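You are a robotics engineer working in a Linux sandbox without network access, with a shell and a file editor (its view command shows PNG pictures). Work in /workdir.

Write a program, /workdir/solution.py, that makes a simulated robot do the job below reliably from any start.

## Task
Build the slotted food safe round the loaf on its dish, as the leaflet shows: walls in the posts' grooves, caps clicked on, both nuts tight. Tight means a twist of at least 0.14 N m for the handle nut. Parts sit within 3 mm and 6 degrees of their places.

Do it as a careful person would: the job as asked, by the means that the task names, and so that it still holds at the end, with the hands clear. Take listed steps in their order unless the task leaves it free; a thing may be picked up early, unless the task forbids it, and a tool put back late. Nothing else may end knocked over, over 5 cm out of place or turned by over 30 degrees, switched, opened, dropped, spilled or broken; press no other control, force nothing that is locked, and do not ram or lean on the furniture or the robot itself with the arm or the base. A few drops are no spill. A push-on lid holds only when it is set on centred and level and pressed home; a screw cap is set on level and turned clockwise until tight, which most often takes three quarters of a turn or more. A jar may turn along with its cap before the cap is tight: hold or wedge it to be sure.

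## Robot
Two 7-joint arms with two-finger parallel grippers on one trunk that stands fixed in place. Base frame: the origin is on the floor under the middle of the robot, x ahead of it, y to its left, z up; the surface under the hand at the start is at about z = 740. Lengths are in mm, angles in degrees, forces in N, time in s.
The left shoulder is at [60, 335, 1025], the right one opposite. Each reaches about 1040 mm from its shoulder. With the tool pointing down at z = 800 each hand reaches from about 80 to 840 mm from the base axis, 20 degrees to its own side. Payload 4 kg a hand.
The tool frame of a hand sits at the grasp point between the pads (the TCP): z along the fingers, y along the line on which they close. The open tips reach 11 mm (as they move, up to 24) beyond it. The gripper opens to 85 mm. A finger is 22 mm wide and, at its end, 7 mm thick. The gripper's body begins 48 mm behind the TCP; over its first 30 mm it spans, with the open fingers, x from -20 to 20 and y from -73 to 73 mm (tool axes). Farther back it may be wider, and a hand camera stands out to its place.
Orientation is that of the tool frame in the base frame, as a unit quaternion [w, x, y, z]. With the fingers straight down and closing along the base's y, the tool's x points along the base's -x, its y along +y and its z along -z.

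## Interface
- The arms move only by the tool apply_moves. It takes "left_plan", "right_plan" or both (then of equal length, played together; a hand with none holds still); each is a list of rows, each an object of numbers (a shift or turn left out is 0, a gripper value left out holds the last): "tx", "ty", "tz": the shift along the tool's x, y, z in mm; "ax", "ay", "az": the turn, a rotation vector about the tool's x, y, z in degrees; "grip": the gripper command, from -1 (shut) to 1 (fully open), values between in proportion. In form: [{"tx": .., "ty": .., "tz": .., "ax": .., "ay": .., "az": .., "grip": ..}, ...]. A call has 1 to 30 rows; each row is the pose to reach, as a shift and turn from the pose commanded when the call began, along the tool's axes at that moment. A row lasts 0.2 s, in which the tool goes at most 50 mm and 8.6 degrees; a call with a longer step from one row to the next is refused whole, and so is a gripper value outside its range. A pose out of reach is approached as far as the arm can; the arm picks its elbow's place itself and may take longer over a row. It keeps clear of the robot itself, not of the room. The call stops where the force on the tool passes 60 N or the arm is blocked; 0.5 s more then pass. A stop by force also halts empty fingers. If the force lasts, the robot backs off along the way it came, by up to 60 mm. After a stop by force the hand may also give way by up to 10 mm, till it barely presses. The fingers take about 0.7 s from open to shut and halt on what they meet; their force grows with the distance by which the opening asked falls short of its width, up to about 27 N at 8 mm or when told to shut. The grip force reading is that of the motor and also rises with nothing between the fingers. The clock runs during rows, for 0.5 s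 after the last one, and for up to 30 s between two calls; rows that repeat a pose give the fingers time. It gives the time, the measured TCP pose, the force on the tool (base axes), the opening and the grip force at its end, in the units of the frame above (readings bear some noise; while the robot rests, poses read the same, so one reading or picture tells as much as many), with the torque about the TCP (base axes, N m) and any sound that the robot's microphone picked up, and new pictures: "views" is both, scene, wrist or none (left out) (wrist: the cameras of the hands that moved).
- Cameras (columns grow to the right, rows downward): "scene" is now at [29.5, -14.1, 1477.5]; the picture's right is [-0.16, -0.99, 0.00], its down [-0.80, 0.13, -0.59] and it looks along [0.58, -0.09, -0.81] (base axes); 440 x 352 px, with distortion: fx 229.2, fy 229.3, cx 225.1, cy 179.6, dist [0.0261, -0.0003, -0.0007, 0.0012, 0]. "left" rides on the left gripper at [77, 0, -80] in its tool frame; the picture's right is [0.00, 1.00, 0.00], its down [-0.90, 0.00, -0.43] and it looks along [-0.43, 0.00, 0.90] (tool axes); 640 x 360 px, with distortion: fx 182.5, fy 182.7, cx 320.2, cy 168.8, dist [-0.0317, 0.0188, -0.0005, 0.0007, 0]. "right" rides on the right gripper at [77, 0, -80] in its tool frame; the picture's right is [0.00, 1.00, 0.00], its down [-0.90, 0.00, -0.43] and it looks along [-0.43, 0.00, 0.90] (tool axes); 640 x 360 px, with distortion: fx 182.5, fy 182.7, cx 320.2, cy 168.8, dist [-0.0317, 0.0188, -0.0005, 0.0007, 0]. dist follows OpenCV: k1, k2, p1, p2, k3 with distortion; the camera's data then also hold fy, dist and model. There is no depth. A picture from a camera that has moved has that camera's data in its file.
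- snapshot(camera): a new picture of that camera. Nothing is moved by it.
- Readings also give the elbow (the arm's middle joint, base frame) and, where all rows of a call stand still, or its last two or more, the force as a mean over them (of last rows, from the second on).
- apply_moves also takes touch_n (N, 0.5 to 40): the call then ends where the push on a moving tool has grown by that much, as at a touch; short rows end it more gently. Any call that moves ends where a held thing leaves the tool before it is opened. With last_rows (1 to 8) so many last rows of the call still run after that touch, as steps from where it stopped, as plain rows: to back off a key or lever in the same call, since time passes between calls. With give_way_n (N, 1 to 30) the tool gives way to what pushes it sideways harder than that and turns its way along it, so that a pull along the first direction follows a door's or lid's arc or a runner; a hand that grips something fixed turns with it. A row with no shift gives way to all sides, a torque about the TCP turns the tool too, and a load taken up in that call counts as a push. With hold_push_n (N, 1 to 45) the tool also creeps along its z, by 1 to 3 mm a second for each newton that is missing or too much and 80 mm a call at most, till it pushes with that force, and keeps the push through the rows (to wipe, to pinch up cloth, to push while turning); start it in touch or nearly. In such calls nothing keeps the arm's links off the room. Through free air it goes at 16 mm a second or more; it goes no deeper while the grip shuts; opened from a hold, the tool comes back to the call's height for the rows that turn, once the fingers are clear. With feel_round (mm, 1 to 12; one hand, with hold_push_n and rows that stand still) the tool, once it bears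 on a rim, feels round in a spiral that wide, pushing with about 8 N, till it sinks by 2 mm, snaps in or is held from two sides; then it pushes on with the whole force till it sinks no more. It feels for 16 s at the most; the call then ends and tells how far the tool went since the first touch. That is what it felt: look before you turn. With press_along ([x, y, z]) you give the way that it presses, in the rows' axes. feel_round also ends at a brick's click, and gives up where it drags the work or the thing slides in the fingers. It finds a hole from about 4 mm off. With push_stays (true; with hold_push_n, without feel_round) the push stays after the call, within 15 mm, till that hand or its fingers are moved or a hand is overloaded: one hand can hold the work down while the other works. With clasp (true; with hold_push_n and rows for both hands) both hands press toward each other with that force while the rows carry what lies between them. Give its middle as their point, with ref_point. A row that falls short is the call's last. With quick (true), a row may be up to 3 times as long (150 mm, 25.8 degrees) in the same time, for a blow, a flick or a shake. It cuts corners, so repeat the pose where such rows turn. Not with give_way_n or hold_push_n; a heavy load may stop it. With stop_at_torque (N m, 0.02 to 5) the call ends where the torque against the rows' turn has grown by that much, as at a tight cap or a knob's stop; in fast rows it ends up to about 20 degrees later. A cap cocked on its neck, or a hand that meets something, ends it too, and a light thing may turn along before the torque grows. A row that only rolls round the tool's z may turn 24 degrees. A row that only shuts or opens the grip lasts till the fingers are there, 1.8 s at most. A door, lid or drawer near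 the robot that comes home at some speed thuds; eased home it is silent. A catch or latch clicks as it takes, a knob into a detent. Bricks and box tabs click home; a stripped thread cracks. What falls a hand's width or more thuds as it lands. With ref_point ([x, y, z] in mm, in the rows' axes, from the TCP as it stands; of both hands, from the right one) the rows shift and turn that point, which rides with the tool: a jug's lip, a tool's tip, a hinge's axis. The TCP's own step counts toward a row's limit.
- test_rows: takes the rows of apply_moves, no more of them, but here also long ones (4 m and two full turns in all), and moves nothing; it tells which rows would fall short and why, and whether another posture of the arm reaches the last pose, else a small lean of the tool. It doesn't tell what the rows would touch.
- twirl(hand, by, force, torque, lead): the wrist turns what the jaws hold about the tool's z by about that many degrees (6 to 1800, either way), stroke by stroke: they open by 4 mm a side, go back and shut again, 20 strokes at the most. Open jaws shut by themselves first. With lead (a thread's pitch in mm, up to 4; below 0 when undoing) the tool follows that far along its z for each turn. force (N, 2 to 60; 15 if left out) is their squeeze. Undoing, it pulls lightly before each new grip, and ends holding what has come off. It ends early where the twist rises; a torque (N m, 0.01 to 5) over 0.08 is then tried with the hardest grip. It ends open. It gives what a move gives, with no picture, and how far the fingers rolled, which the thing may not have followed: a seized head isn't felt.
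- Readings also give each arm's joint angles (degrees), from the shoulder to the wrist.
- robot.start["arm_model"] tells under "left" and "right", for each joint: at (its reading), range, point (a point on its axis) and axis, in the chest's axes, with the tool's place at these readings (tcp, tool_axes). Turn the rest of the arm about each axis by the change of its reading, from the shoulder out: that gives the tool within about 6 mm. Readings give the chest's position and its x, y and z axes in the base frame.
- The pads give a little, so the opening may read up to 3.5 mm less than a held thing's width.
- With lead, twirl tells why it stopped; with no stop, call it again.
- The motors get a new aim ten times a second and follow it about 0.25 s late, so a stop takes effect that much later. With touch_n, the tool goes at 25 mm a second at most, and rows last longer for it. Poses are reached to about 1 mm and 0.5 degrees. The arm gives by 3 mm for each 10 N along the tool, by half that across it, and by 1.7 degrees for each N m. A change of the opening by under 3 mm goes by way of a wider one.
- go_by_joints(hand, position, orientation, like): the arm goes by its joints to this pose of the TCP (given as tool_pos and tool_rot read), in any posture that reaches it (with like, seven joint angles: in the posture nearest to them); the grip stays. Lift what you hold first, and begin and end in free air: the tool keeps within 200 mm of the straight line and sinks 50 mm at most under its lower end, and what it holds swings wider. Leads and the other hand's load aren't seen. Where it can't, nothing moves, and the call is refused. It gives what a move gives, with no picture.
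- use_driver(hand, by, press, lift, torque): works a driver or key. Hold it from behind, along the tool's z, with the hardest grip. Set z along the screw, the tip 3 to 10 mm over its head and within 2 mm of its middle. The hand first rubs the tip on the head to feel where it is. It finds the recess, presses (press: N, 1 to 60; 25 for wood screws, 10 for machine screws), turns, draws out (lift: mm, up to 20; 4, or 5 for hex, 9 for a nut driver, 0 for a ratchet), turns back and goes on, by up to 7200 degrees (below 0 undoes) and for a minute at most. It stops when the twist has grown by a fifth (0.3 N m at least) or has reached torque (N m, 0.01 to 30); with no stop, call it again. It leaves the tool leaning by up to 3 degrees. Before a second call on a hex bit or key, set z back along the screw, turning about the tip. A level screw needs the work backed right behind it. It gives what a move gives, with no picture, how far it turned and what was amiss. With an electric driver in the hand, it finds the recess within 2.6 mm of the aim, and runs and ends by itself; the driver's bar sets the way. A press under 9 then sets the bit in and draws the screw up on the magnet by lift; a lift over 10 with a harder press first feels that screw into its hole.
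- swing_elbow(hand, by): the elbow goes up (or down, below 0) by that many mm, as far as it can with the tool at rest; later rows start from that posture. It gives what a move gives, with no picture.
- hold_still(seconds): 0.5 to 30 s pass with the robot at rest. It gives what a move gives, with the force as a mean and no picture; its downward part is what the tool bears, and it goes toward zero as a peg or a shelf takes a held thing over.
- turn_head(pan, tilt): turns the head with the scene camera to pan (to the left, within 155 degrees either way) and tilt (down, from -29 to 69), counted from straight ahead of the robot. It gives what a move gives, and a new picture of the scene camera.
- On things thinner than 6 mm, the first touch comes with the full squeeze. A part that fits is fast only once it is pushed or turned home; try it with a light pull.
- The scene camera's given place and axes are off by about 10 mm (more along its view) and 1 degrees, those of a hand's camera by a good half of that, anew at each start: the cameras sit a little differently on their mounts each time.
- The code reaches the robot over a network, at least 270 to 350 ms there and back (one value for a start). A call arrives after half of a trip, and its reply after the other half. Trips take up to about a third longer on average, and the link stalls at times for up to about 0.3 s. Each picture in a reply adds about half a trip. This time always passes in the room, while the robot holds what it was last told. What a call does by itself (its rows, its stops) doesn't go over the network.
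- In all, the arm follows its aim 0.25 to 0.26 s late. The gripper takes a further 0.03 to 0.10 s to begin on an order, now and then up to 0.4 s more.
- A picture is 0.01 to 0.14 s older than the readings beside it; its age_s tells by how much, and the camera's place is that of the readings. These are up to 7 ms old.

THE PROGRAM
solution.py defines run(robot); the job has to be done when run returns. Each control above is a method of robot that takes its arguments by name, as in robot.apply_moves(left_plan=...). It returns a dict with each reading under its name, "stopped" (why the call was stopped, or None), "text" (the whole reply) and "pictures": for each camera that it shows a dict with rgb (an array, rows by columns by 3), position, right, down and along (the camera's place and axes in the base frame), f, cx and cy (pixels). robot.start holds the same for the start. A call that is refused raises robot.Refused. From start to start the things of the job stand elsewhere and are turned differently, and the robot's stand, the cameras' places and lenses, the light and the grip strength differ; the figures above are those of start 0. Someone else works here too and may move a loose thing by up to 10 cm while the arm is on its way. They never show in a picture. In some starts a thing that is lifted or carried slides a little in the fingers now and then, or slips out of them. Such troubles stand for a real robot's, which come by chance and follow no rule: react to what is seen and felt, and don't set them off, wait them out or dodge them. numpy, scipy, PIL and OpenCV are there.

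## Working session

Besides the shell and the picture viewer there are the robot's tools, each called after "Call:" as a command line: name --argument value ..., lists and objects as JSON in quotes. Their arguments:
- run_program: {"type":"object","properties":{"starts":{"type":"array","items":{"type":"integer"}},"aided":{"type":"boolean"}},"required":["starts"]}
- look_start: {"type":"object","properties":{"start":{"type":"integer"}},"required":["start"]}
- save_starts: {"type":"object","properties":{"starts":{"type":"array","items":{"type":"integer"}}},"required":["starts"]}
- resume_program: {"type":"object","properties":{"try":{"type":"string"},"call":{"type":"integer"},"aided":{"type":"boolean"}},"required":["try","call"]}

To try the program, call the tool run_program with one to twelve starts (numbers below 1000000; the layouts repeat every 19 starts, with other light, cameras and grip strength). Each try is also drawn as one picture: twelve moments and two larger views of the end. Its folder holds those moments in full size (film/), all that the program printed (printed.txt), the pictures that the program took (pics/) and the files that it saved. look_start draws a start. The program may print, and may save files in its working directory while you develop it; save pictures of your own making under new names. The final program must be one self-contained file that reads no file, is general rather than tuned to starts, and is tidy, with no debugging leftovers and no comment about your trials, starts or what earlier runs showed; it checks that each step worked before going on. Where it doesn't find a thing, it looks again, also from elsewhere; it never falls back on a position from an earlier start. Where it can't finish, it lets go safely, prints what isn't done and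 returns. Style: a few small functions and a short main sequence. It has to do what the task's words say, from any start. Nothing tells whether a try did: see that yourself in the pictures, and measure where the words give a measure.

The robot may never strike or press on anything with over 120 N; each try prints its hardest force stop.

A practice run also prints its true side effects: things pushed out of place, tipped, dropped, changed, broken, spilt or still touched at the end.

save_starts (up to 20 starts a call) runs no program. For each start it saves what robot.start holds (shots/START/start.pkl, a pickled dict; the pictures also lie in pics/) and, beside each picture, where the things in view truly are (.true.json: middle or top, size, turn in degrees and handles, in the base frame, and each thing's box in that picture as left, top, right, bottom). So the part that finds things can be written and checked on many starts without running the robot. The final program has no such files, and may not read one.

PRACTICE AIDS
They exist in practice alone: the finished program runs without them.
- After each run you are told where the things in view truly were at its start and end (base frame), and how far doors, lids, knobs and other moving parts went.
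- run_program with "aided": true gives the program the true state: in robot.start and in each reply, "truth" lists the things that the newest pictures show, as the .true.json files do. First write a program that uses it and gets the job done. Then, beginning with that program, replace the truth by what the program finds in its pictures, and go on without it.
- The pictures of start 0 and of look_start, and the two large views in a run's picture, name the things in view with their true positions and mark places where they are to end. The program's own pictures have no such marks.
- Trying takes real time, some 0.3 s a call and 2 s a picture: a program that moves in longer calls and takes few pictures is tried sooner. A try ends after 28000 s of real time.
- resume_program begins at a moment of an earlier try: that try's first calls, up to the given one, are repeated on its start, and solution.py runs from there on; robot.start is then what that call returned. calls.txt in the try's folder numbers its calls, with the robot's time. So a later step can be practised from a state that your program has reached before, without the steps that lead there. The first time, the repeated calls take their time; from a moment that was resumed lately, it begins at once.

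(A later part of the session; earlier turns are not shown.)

```bash
cd /workdir; cat runs/028_start120/log.txt | sed -e 's/  */ /g' | tail -n +16 | cut -c1-190
```

```text
#144 t352 apply l 5 [496.7 128.9 878.3] F [ 0.7 -0.2 -0.7] M [ 0.01 -0.04 -0.01] op 60.00 0.10 e [-0.9 -1.2 2.3] 0.3
#145 t355 apply l 8 [529.7 131. 830.8] F [1. 0.2 0.6] M [-0.01 -0.01 -0.03] op 85.30 0.00 e [-0.3 0.6 1. ] 0.2
#146 look left
TRUTH [([526.0, 130.0, 762.0], -98.0, 90)]
 fit wall share 0.58 196 shift [2.6 1. 0. ] turn [ 0. -0. 1.2] at [570.1 125.1 751.5] yaw -96.76
TEST 2.50 81
#147 t358 apply l 7 [534.6 177.4 787.9] F [ 0.3 0.5 -0.5] M [0. 0.04 0.02] op 85.30 0.00 e [0.9 2.3 0.5] 0.1
#148 t359 go_by l [533.5 174.8 787. ] F [ 0.3 -1.2 0.1] M [ 0. 0.01 -0.05] op 85.30 0.00 
#149 t362 apply l 11 {'touch_n': 3} [528.7 175.7 764.8] F [ 0.6 -0.2 0. ] M [ 0.04 0.07 -0.02] op 85.30 0.40 stopped in row 11 (left hand): TOUCH e [ 0.1 -0. 0. ] 0.2
#150 t365 apply l 9 {'touch_n': 20} [538.5 174.7 761.1] F [0.7 0. 0.4] M [ 0. -0.02 -0.01] op 85.30 0.60 e [-0.2 0.2 -0. ] 0.3
#151 t366 apply l 1 [538.6 174.7 760.8] F [-1.2 0.1 5.7] M [ 0.03 0.18 -0.04] op 85.30 0.50 e [-0.1 0.2 2.2] 0.2
#152 look left
TRUTH [([531.0, 129.0, 762.0], -100.0, 90)]
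#153 t368 apply l 1 [538.7 174.7 761.2] F [-2.3 1.4 6.2] M [0. 0.03 0.01] op 85.30 11.20 e [0. 0.2 2.6] 0.1
#154 look left
TRUTH [([531.0, 129.0, 762.0], -100.0, 90)]
#155 t370 apply l 4 [537.7 174.7 770.2] F [-0.4 -0.5 -0.6] M [-0.01 0.01 -0.02] op 85.30 11.70 e [-1. 0.2 -0.4] 0.2
#156 look left
TRUTH [([530.0, 129.0, 771.0], -100.0, 90)]
#157 t372 apply l 1 [537.6 174.6 771.1] F [-0.2 1.4 0.3] M [-0.02 0.01 0. ] op 85.30 22.40 e [-1.1 0.1 0.5] 0.2
#158 look left
TRUTH [([530.0, 129.0, 771.0], -100.0, 90)]
#159 t374 apply l 3 {'touch_n': 3} [539.7 175.3 761.5] F [ 1.1 0.2 -1.4] M [-0.02 0.01 -0.01] op 85.30 22.20 e [ 1. 0.8 -0.1] 0.1
#160 t376 apply l 5 [539.2 174.3 812.4] F [-0.1 -1.1 0.3] M [-0.03 0. 0.05] op 85.30 0.20 e [ 0.5 -0.2 0.8] 0.2
== CK 160 test wall 89 cpu 2
#161 look left
TRUTH [([531.0, 130.0, 762.0], -100.0, 91)]
 fit wall share 0.57 207 shift [3. 0.2 0. ] turn [ 0. -0. 2.6] at [575.3 122.9 751.5] yaw -97.36
TEST 0 81
#162 t379 apply l 5 [537.5 173.6 789.7] F [-1.1 0.1 0.5] M [-0.03 -0.02 0.01] op 85.30 0.10 e [-1.9 0.3 2.1] 0.2
#163 t380 go_by l [539.8 173.4 787.7] F [ 0.5 -1.7 0.3] M [ 0.01 -0.01 -0.01] op 85.30 0.00 
#164 t383 apply l 11 {'touch_n': 3} [533.5 173.7 764.7] F [-0.2 -1.1 0.9] M [0.03 0.01 0.03] op 85.30 0.00 stopped in row 11 (left hand): TOUCH e [-0.8 -0.2 0. ] 0.2
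#165 t386 apply l 9 {'touch_n': 20} [544.4 172.8 761.4] F [ 0. 0.8 -1.4] M [ 0.04 0. -0.01] op 85.30 0.00 e [0. 0.2 0.4] 0.2
#166 look left
TRUTH [([537.0, 130.0, 762.0], -99.0, 91)]
#167 t388 apply l 1 [544.4 172.9 761.8] F [0.8 0.2 1.5] M [ 0. -0.01 -0.03] op 84.40 10.30 e [0. 0.3 0.8] 0.2
#168 look left
TRUTH [([537.0, 130.0, 762.0], -99.0, 91)]
#169 t390 apply l 4 [545.1 172.6 773.3] F [0.3 0.3 0.1] M [-0.01 0.01 0. ] op 84.40 10.30 e [ 0.7 -0. 0.3] 0.2
#170 look left
TRUTH [([538.0, 129.0, 773.0], -99.0, 91)]
#171 t393 apply l 1 [545. 172.5 772.8] F [-0.9 -0.7 -1.4] M [0. 0.02 0. ] op 84.40 22.60 e [ 0.6 -0.1 -0.2] 0.2
#172 look left
TRUTH [([538.0, 129.0, 773.0], -99.0, 91)]
#173 t395 apply l 3 {'touch_n': 3} [544.1 172.9 764.6] F [ 0.1 -0.3 -0.2] M [ 0.01 0.04 -0.01] op 84.40 22.10 e [-0.3 0.3 0.6] 0.2
#174 t397 apply l 5 [545.1 172. 814.8] F [ 0.1 -0.1 0.3] M [-0.02 -0.03 -0.02] op 85.20 0.00 e [ 0.7 -0.6 0.8] 0.2
== CK 174 test wall 124 cpu 3
#175 look left
TRUTH [([537.0, 129.0, 762.0], -99.0, 91)]
 fit wall share 0.55 199 shift [3.8 0.5 0. ] turn [ 0. -0. 2.2] at [582.3 122.9 751.5] yaw -96.75
TEST 2.50 63
#176 t399 apply l 5 [546.2 173.4 788.4] F [ 0.3 -0.3 0.4] M [0.02 0.01 0. ] op 85.20 0.00 e [0.4 0.6 0.7] 0.2
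#177 t403 apply l 11 {'touch_n': 3} [540.9 173.1 764.6] F [-1.4 0.6 0.4] M [0.04 0.02 0.04] op 85.20 0.00 stopped in row 11 (left hand): TOUCH e [ 0.3 -0.3 -0. ] 0.3
#178 t405 apply l 9 {'touch_n': 20} [551.2 172.4 761.8] F [0.2 1.1 0.2] M [ 0.03 -0.01 0.01] op 85.20 0.00 e [0.5 0.2 0.9] 0.3
#179 t406 apply l 1 [551.3 171.6 760.9] F [1. 1.2 2.1] M [-0.01 0.16 -0.04] op 85.20 0.00 e [ 0.6 -0.6 2.5] 0.1
#180 look left
TRUTH [([544.0, 128.0, 762.0], -100.0, 91)]
#181 t408 apply l 1 [551.6 171.3 761.4] F [-1.8 1.5 5.2] M [-0.01 0.04 0.03] op 85.20 20.20 e [ 0.9 -0.9 3. ] 0.2
#182 look left
TRUTH [([544.0, 128.0, 762.0], -100.0, 91)]
#183 t411 apply l 4 [552.2 172.1 770.6] F [-0.1 0.6 0.1] M [0.02 0.04 0.01] op 85.20 19.60 e [ 1.5 -0.1 0.2] 0.2
#184 look left
TRUTH [([544.0, 128.0, 771.0], -100.0, 91)]
#185 t413 apply l 1 [552. 172.1 770.3] F [-0.3 -0.1 -1. ] M [ 0.01 -0.02 0.02] op 85.20 20.00 e [ 1.3 -0.1 -0.1] 0.2
#186 look left
TRUTH [([544.0, 128.0, 771.0], -100.0, 91)]
#187 t415 apply l 3 {'touch_n': 3} [550.6 172.3 761.3] F [ 1.1 -0.5 0.1] M [ 0.02 -0.03 -0.05] op 85.20 20.60 e [-0.1 0.1 -0.1] 0.2
#188 t417 apply l 5 [549.3 172. 813.3] F [-0.8 -0.7 -0.5] M [-0.02 0.01 -0.02] op 85.20 0.00 e [-1.4 -0.2 1.9] 0.2
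== CK 188 test wall 166 cpu 3
#189 look left
TRUTH [([543.0, 129.0, 762.0], -100.0, 91)]
 fit wall share 0.60 201 shift [3.1 0.2 0. ] turn [ 0. -0. 2.5] at [587.5 121.9 751.5] yaw -97.52
TEST 2.50 78
#190 t419 apply l 5 [549.5 171. 789.6] F [-0.2 0.4 0.5] M [ 0.01 -0.02 -0.01] op 85.20 0.10 e [-2.1 -1.3 1.8] 0.3
#191 t420 go_by l [551.3 172.1 787.8] F [ 0.2 -0.6 -0.4] M [-0.02 -0.03 0. ] op 85.20 0.00 
#192 t424 apply l 11 {'touch_n': 3} [547.1 173. 764.6] F [-0.3 -0.3 0.8] M [0.01 0.01 0. ] op 85.20 0.00 stopped in row 11 (left hand): TOUCH e [0.6 0. 0. ] 0.4
#193 t427 apply l 9 {'touch_n': 20} [556.4 171.1 761.6] F [ 0.4 0.9 -0.2] M [0.02 0.05 0. ] op 85.20 0.00 e [-0.2 -0.6 0.7] 0.2
#194 t428 apply l 1 [557. 171.2 760.7] F [-1.2 1.3 5.1] M [0.01 0. 0.03] op 85.40 0.10 e [ 0.4 -0.5 2.3] 0.1
#195 look left
TRUTH [([550.0, 129.0, 762.0], -98.0, 90)]
#196 t430 apply l 1 [556.4 170.8 761.6] F [-2.6 0.8 5.8] M [-0.02 0.06 0.03] op 84.40 22.20 e [-0.2 -0.9 3.2] 0.1
#197 look left
TRUTH [([550.0, 129.0, 762.0], -98.0, 90)]
#198 t432 apply l 4 [556.7 170.9 770.5] F [ 0.2 0.5 -0.2] M [-0.02 0. 0. ] op 84.40 22.20 e [ 0.1 -0.8 0.1] 0.1
#199 look left
TRUTH [([550.0, 129.0, 771.0], -98.0, 90)]
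#200 t434 apply l 1 [556.5 171. 770.3] F [-0.5 0. -0.1] M [-0.02 0. 0.01] op 84.40 22.30 e [-0.1 -0.7 -0.1] 0.1
#201 look left
TRUTH [([550.0, 129.0, 771.0], -98.0, 90)]
#202 t436 apply l 3 {'touch_n': 3} [557.1 171.6 761.7] F [-0.1 0. 2.8] M [-0.01 0.02 -0.01] op 84.40 22.10 e [ 0.5 -0.1 0.3] 0.1
#203 t438 apply l 5 [556.4 174.2 811.4] F [ 0.7 -0.3 0.2] M [ 0. -0.01 0.05] op 85.40 0.10 e [-0.2 2.5 -0. ] 0.2
== CK 203 test wall 220 cpu 4
== CK 203 end wall 220 cpu 4
```

```bash
cd /workdir && wc -l dev/[a-h]_*.py && cat dev/h_steps.py
```

```text
   96 dev/a_geom.py
  158 dev/b_shapes.py
  357 dev/c_vision.py
  242 dev/e_arm.py
  143 dev/f_cell.py
  184 dev/g_plan.py
  385 dev/h_steps.py
 1565 total


# ---------------------------------------------------------------- taking and putting

def sight(cell, move):
    """Looks at a part from close by and takes note of how it lies. Gives the pictures."""
    part, kind = move.part, move.part.kind
    arm, opening = move.arm or cell.handiest(part.at[:3, 3]), move.grip.gape if move.arm else 40
    hover = raised(move.start @ move.grip.tool, 45) if move.arm else pointing_down((0, 0, 0))
    if not move.arm or part.fallen and not kind.tumbles:
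        hover[:3, 3] = *kind.middle(part.at)[:2], part.top + 60
    stops = arm.lookouts(hover, opening)
    first = 1 if kind in (POST, WALL) and not part.fallen else 2
    stops, shots = stops[:first][::-1] + stops[first:3], []
    for T in stops:
        shots.append(arm.look_from(T, opening))
        if len(shots) >= min(first, len(stops)):
            spread = np.minimum(4 if part.fallen else kind.loose, (3, 3, 3 if len(shots) > 1 else 0.3, 4, 4, 10))
            found = fit_tumbled(shots, kind, part.at) if kind.tumbles else refit(shots, kind, part.at, spread)
            if found.share > 0.6 or found.share < 0.15:
                break
    if not shots or found.share < 0.42:
        cell.lose(part, part.at[:3, 3])
        raise Trouble(f'the {kind.name} is not where it was seen')
    part.at = cell.settled(kind, found.at)
    return shots


def reach_in(arm, goal):
    poses = line(arm.aim, withdrawn(goal, 25), 5)
    arm.follow(poses + line(poses[-1], goal, 5) + [goal], touch_n=6)
    if (arm.tool - goal)[2, 3] > 2.5:
        raise Trouble('the fingers met something')


def straddle(arm, goal):
    """For a part almost as wide as the fingers open: one of them comes down beside it and pushes it along while the other sinks."""
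    toe = pose((0, 42.7, tip(85)))

    def tool(aside, depth, tilt):
        return goal @ toe @ pose((0, aside, depth), (tilt, 0, 0)) @ inv(toe)

    arm.follow(line(arm.aim, tool(4, -8, 5), 5) + line(tool(4, -8, 5), tool(4, 4, 5), 1.5), touch_n=3)
    depth = (inv(goal @ toe) @ arm.aim @ toe)[2, 3]
    if depth < -2.5:
        raise Trouble('the fingers met something')
    arm.follow([tool(aside, depth, tilt) for aside, tilt in zip(np.linspace(3, -5, 9), (5, 5, 5, 5, 5, 3.5, 2, 1, 0))], touch_n=20)


def grasp(move, goal):
    """Shuts the fingers on the part, which the tool would hold as planned if it were at the goal."""
    arm, part, grip = move.arm, move.part, move.grip
    arm.jaws(max(grip.width - (4 if part.kind is LOAF else 21), 0))
    if abs(arm.opening - grip.width + 0.5) > (10 if part.kind.tumbles and not move.final else 3) or arm.opening < 1:
        raise Trouble(f'the fingers missed the {part.kind.name}')
    arm.held, arm.width, arm.clicked = part, arm.opening, False
    arm.in_hand = moved(inv(grip.tool), (inv(arm.tool) @ goal)[:3, 3] * (1, 0, 1))


def take(cell, move):
    arm, goal = move.arm, move.start @ move.grip.tool
    cell.spoilt.append(goal)
    arm.travel(withdrawn(goal, 45), move.grip.gape)
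    arm.settle()
    (straddle if move.grip.width > 80 else reach_in)(arm, goal)
    grasp(move, goal)
    cell.spoilt.pop()
    arm.go(raised(arm.aim, 40), 14)


def hand_over(move):
    """Passes the held part to the other hand. Gives that hand's move."""
    giver, taker, gape = move.arm, move.onward.arm, move.onward.grip.gape + 12
    giver.travel(move.goal @ inv(giver.in_hand))
    goal = giver.tool @ giver.in_hand @ move.onward.grip.tool
    if not taker.proceed(withdrawn(goal, 100), gape):
        raise Trouble('the hands do not meet')
    taker.settle()
    try:
        reach_in(taker, goal)
        grasp(move.onward, goal)
        giver.held = None
    finally:
        (giver if taker.held else taker).back_off(100, move.grip.gape if taker.held else gape)
    return move.onward


def lower(arm, goal, entry=0, touch=6):
    """Lowers the hand toward the goal till it touches. Tells how far above the goal that is."""
    height, heights = (arm.aim - goal)[2, 3], []
    while height > -9:
        height -= 2 if height < 9 or abs(height - entry - 2) < 8 else 5
        heights.append(height)
    arm.follow([raised(goal, height) for height in heights], touch_n=touch)
    return (arm.tool - goal)[2, 3]


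TAPS = [(0, 0, 0), (0, 1.3, 0), (0, -1.3, 0), (1.2, 0.6, 0.5), (-1.2, -0.6, 0.5), (1.2, -0.6, -0.5), (-1.2, 0.6, -0.5),
        (0, 2.5, 0), (0, -2.5, 0), (2.3, 0, 0), (-2.3, 0, 0)]


def tap_in(arm, goal, entry):
    """Taps a long part on its way in, a little aside each time, till it enters; pushed, it would swing in the fingers."""
    top, inside = entry + 6, max(entry - (11 if arm.held.kind is WALL else 4), 1.5)
    for x, y, yaw in TAPS:
        aside = goal @ arm.in_hand @ flat((x, y, 0), yaw) @ inv(arm.in_hand)
        over = [raised(T, top - (T - goal)[2, 3]) for T in (arm.aim, aside)]
        arm.follow(over + line(over[1], raised(aside, inside - 2.5), 0.75), touch_n=2.5)
        height = (arm.tool - goal)[2, 3]
        if height < inside:
            return lower(arm, aside)
        top = height + 2.5
    return height


def feel_in(arm, goal, entry):
    """Lowers a small part, and feels round for the way in where it sticks."""
    height = lower(arm, goal, entry)
    if height > entry / 2 + 0.5:
        arm.rows([np.eye(4)] * 3, hold_push_n=10, feel_round=3, press_along=(-arm.aim[2, :3]).tolist())
        height = lower(arm, moved(goal, (*(arm.aim - goal)[:2, 3], 0)))
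    return height


def seat(arm, goal, entry):
    """Brings the held part down into its place. Tells how far it stays above it."""
    kind = arm.held.kind
    height = (lower if kind is LOAF else feel_in if kind in (POST, CAP, NUT) else tap_in)(arm, goal, entry)
    if 2.5 < height < min(entry - 6, entry * 0.8):
        height = lower(arm, moved(goal, (*(arm.aim - goal)[:2, 3], 0)), touch=12)
    return height - 1.5 * (kind is CAP)


def release(arm, at, opening):
    arm.held.at, arm.held = at, None
    arm.back_off(45, opening)


def set_down(move, at):
    """Sets the held part down by touch alone, into its stand if it has one."""
    arm, stand = move.arm, STANDS.get(move.part.kind.name)
    goal, entry = at @ inv(arm.in_hand), stand.size[2] if stand else 10
    arm.travel(raised(goal, entry + 20))
    arm.settle()
    arm.go(raised(goal, entry + 10), 5, touch_n=3)
    height = (seat if stand else lower)(arm, goal, entry)
    release(arm, raised(at, max(height - 1, 0)), move.grip.gape)


def aim(cell, arm, place, height):
    """Looks at the held part and at the safe, and stops so high over the place. Gives the tool's pose for the part to sit there."""
    arm.settle()
    shot, kind = arm.look(), arm.held.kind
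    found = refit([shot], kind, arm.held.at, (2, 0, 3 if kind is WALL else 1.5, 3 if kind is HANDLE else 0, 3, 0), frame=shot.tool)
    if found.share > 0.45:
        arm.in_hand = inv(shot.tool) @ found.at
    elif found.share < 0.2 and found.shown > 10:
        raise Trouble(f'the {kind.name} has slid in the fingers')
    if not cell.track([shot]):
        raise Trouble('the safe is not where it was seen')
    goal = cell.base @ place @ inv(arm.in_hand)
    if arm.follow(line(arm.aim, raised(goal, height + 4), 5) + [raised(goal, height)] * 2, touch_n=3):
        arm.go(raised(arm.aim, 8))
    return goal


def click(arm):
    """Presses a cap on, harder and harder. Tells whether it clicked."""
    for push in (14, 20, 28):
        if not arm.clicked:
            arm.go(raised(arm.aim, -12), 2, touch_n=push - max(arm.read('force')[2], 0) * 0.5)
    return arm.clicked


def inspect(cell, part, shots, sure):
    """Checks that a part sits in its place, with more pictures in case of doubt. sure: it was felt to go home."""
    kind = part.kind
    for last in (False, True):
        cell.track(shots)
        found = fit(shots, kind, part.at, (0.5, 0.5, 2, 0.3, 0.3, 3), CLOSE)
        high = not sure and (found.at - part.at)[2, 3] > (1 if kind is CAP else 2)
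        if kind is LOAF or found.share > (0.25 if sure else 0.4) and not high:
            return
        if not last:
            shots = cell.find_safe()
    if high:
        part.at, part.fitted = found.at, False
    else:
        cell.lose(part, part.at[:3, 3])
    raise Trouble(f'the {kind.name} is not in its place')


def put(cell, move):
    """Fits the held part to the safe and lets go of it."""
    arm, part, kind = move.arm, move.part, move.part.kind
    place, entry = inv(cell.base) @ move.goal, ENTRY[kind]
    arm.travel(raised(move.goal @ inv(arm.in_hand), max(entry, ROD_TOP - place[2, 3]) + 17))
    if kind in (DISH, LOAF):
        aim(cell, arm, place, entry + 17)
    for _ in range(4):
        goal = aim(cell, arm, place, entry + 7)
        height = seat(arm, goal, entry)
        if height < min(entry / 2, 7):
            break
        arm.go(raised(arm.aim, entry + 17 - height), 10)
    else:
        raise Trouble(f'the {kind.name} does not go in')
    sure = click(arm) if kind is CAP else height < 2.5
    part.fitted = True
    release(arm, cell.base @ place, move.grip.gape)
    inspect(cell, part, [arm.look()], sure)


def vacant(cell, kind):
    return [place for place in PLACES[kind] if not any(gap(part.at, cell.base @ place) < 10 for part in cell.fitted(kind))]


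def bring(cell, kind):
    """Fits one more part of this kind, or brings it to where it is better taken."""
    if len(cell.loose(kind) + cell.fitted(kind)) < KIT[kind]:
        cell.seek(kind)
    if not cell.loose(kind):
        raise Trouble(f'a {kind.name} is nowhere to be seen')
    move = Planner(cell).next_move(kind, vacant(cell, kind))
    sight(cell, move)
    move = Planner(cell).way(move.part, move.place)
    if not move.arm:
        raise Trouble(f'no hand gets at the {kind.name}')
    take(cell, move)
    try:
        move = hand_over(move) if move.onward else move
        put(cell, move) if move.final else set_down(move, move.goal)
    finally:
        if move.arm.held:
            set_down(move, move.start)
    if kind is POST and not move.final:
        cell.lose(move.part, move.goal[:3, 3])


# ---------------------------------------------------------------- setting right and tightening

def centre(cell, part):
    """Shifts the loaf till it lies in the middle."""
    place, = PLACES[part.kind]
    for last in (False, False, True):
        cell.track(sight(cell, Planner(cell).fitting(part, place)))
        off, askew = gap(part.at, cell.base), abs(wrap(yaw_of(inv(cell.base) @ part.at), 180))
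        if off < (2.5 if last else 1.6) and askew < 4:
            return
        move = Planner(cell).fitting(part, place)
        if last or not move.arm:
            raise Trouble(f'the {part.kind.name} lies {off:.1f} mm off the middle')
        take(cell, move)
        set_down(move, move.goal)


def best_hold(cell, tools, swing=0):
    """The arm and the pose, of these, at which it works with the least strain."""
    return min(itertools.product(cell.arms, tools),
               key=lambda pair: pair[0].strain(pair[1] @ np.array(rolls(-swing, swing))).max() + 0.3 * pair[0].parked)


def rolls(*angles):
    return [pose(turn=(0, 0, angle)) for angle in angles]


def square(cell, post):
    """Turns a post back that the walls have twisted, by pressing the side of the fingers on one of its outer faces."""
    faces = [flat((0, 0, 0), turn) @ pointing_down((-25, 0, 70 + tip(6)), 180) for turn in (0, 90)]
    arm, tool = best_hold(cell, [post.at @ face for face in faces])
    face = inv(post.at) @ tool
    for last in (False, False, True):
        shot = arm.look_from(raised(post.at @ face, 38), 6)
        cell.track([shot])
        found = fit([shot], POST, post.at, (0.7, 0.7, 0.3, 0, 0, 6), CLOSE)
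        askew = abs(wrap(yaw_of(found.at) - yaw_of(post.at)))
        if askew < (4.5 if last else 2.5):
            return
        if last:
            raise Trouble(f'a post stays twisted by {askew:.0f} degrees')
        tool = moved(post.at, (*(found.at - post.at)[:2, 3], 0)) @ face
        arm.settle()
        if not arm.go(tool, 5, touch_n=5):
            arm.follow([tool @ pose((x, 0, 0)) for x in (1.5, 3, 4, 5, 5.7, 5.7)], touch_n=4)
        arm.follow([tool] + line(tool, raised(tool, 38), 15))


SWING, LOBE, TIGHT = 42, 45, 0.21


def roll_of(arm, hold):
    return turn_of(inv(hold) @ arm.aim)[2]


def stroke(arm, hold, rows):
    """Goes back with open fingers and turns the nut on with a light grip. Tells whether it resisted."""
    arm.rows(rolls(*np.linspace(0, -SWING - roll_of(arm, hold), 5)), 30)
    return arm.rows(rolls(*np.linspace(0, 2 * SWING, rows + 1)), 17, stop_at_torque=0.1)


def wrench(arm, hold):
    """Turns the nut on in small steps with the hardest grip, pressing the safe onto the board. Tells whether it got tight."""
    if roll_of(arm, hold) > 0:
        arm.rows(rolls(0, -LOBE / 2, -LOBE), 30)
    arm.jaws(0)
    arm.rows([pose((0, 0, 4))])
    proofs = 0
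    for _ in range(int((SWING - roll_of(arm, hold)) / 4)):
        if proofs < 2:
            arm.rows(rolls(2, 4))
            proofs += arm.read('wrist_torque')[2] >= TIGHT
    arm.follow([arm.aim, raised(arm.aim, (hold - arm.aim)[2, 3])], 30)
    return proofs >= 2


def tighten(cell, nut):
    """Turns a nut down stroke by stroke till it is tight."""
    holds = [cell.base @ pointing_down((*(inv(cell.base) @ nut.at)[:2, 3], ROOF_TOP + 8.5 + tip(20)), yaw) for yaw in (0, 180)]
    arm, hold = best_hold(cell, holds, SWING)
    place = inv(cell.base) @ hold
    inspect(cell, nut, [arm.look_from(raised(hold, 45), 30)], True)
    hold = cell.base @ place
    arm.settle()
    if arm.follow(line(arm.aim, hold, 5) + [hold], touch_n=6):
        raise Trouble('the fingers met something at the nut')
    tight = any(stroke(arm, hold, 4 if count < 21 else 8) and wrench(arm, hold) for count in range(34))
    arm.back_off(45, 30)
    nut.at = raised(nut.at, BOARD + ROOF_TOP + 6 - nut.at[2, 3])
    inspect(cell, nut, [arm.look()], False)
    if not tight:
        raise Trouble('a nut does not get tight')


# ---------------------------------------------------------------- the job

def let_go(cell):
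    """Empties the hands and lifts them clear."""
    for arm in cell.arms:
        if arm.held:
            lower(arm, raised(arm.aim, BOARD - arm.aim[2, 3]))
            release(arm, arm.tool @ arm.in_hand, arm.opening + 13)
        elif not arm.parked:
            arm.back_off(50, np.clip(arm.opening + 6, 20, 85))


FINISH = {LOAF: centre, POST: square, NUT: tighten}
FINISHED_AFTER = {LOAF: [LOAF], WALL: [POST, LOAF], NUT: [NUT]}


def build(cell, kind):
    """Fits all parts of a kind and does the work that follows. After trouble it makes sure of the safe and goes on."""
    troubles = []
    for _ in range(3 * KIT[kind] + 12):
        unfinished = [part for what in FINISHED_AFTER.get(kind, []) for part in cell.fitted(what) if not part.finished]
        try:
            if vacant(cell, kind):
                bring(cell, kind)
            elif unfinished:
                FINISH[unfinished[0].kind](cell, unfinished[0])
                unfinished[0].finished = True
            else:
                return
        except Trouble as trouble:
            print(f'Trouble: {trouble}')
            troubles.append(str(trouble))
            let_go(cell)
            if troubles.count(str(trouble)) > 3:
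                raise
            cell.find_safe()
            for loaf in cell.fitted(LOAF):
                loaf.finished = False
    raise Trouble(f'too many attempts at the {kind.name}')


def run(robot):
    cell, todo = Cell(robot), list(PLACES)
    try:
        cell.survey()
        while todo:
            build(cell, todo[0])
            todo.pop(0)
    except Trouble as trouble:
        print(f'Not done: {", ".join(kind.name for kind in todo)} ({trouble})')
    for arm in cell.arms:
        arm.park()
```

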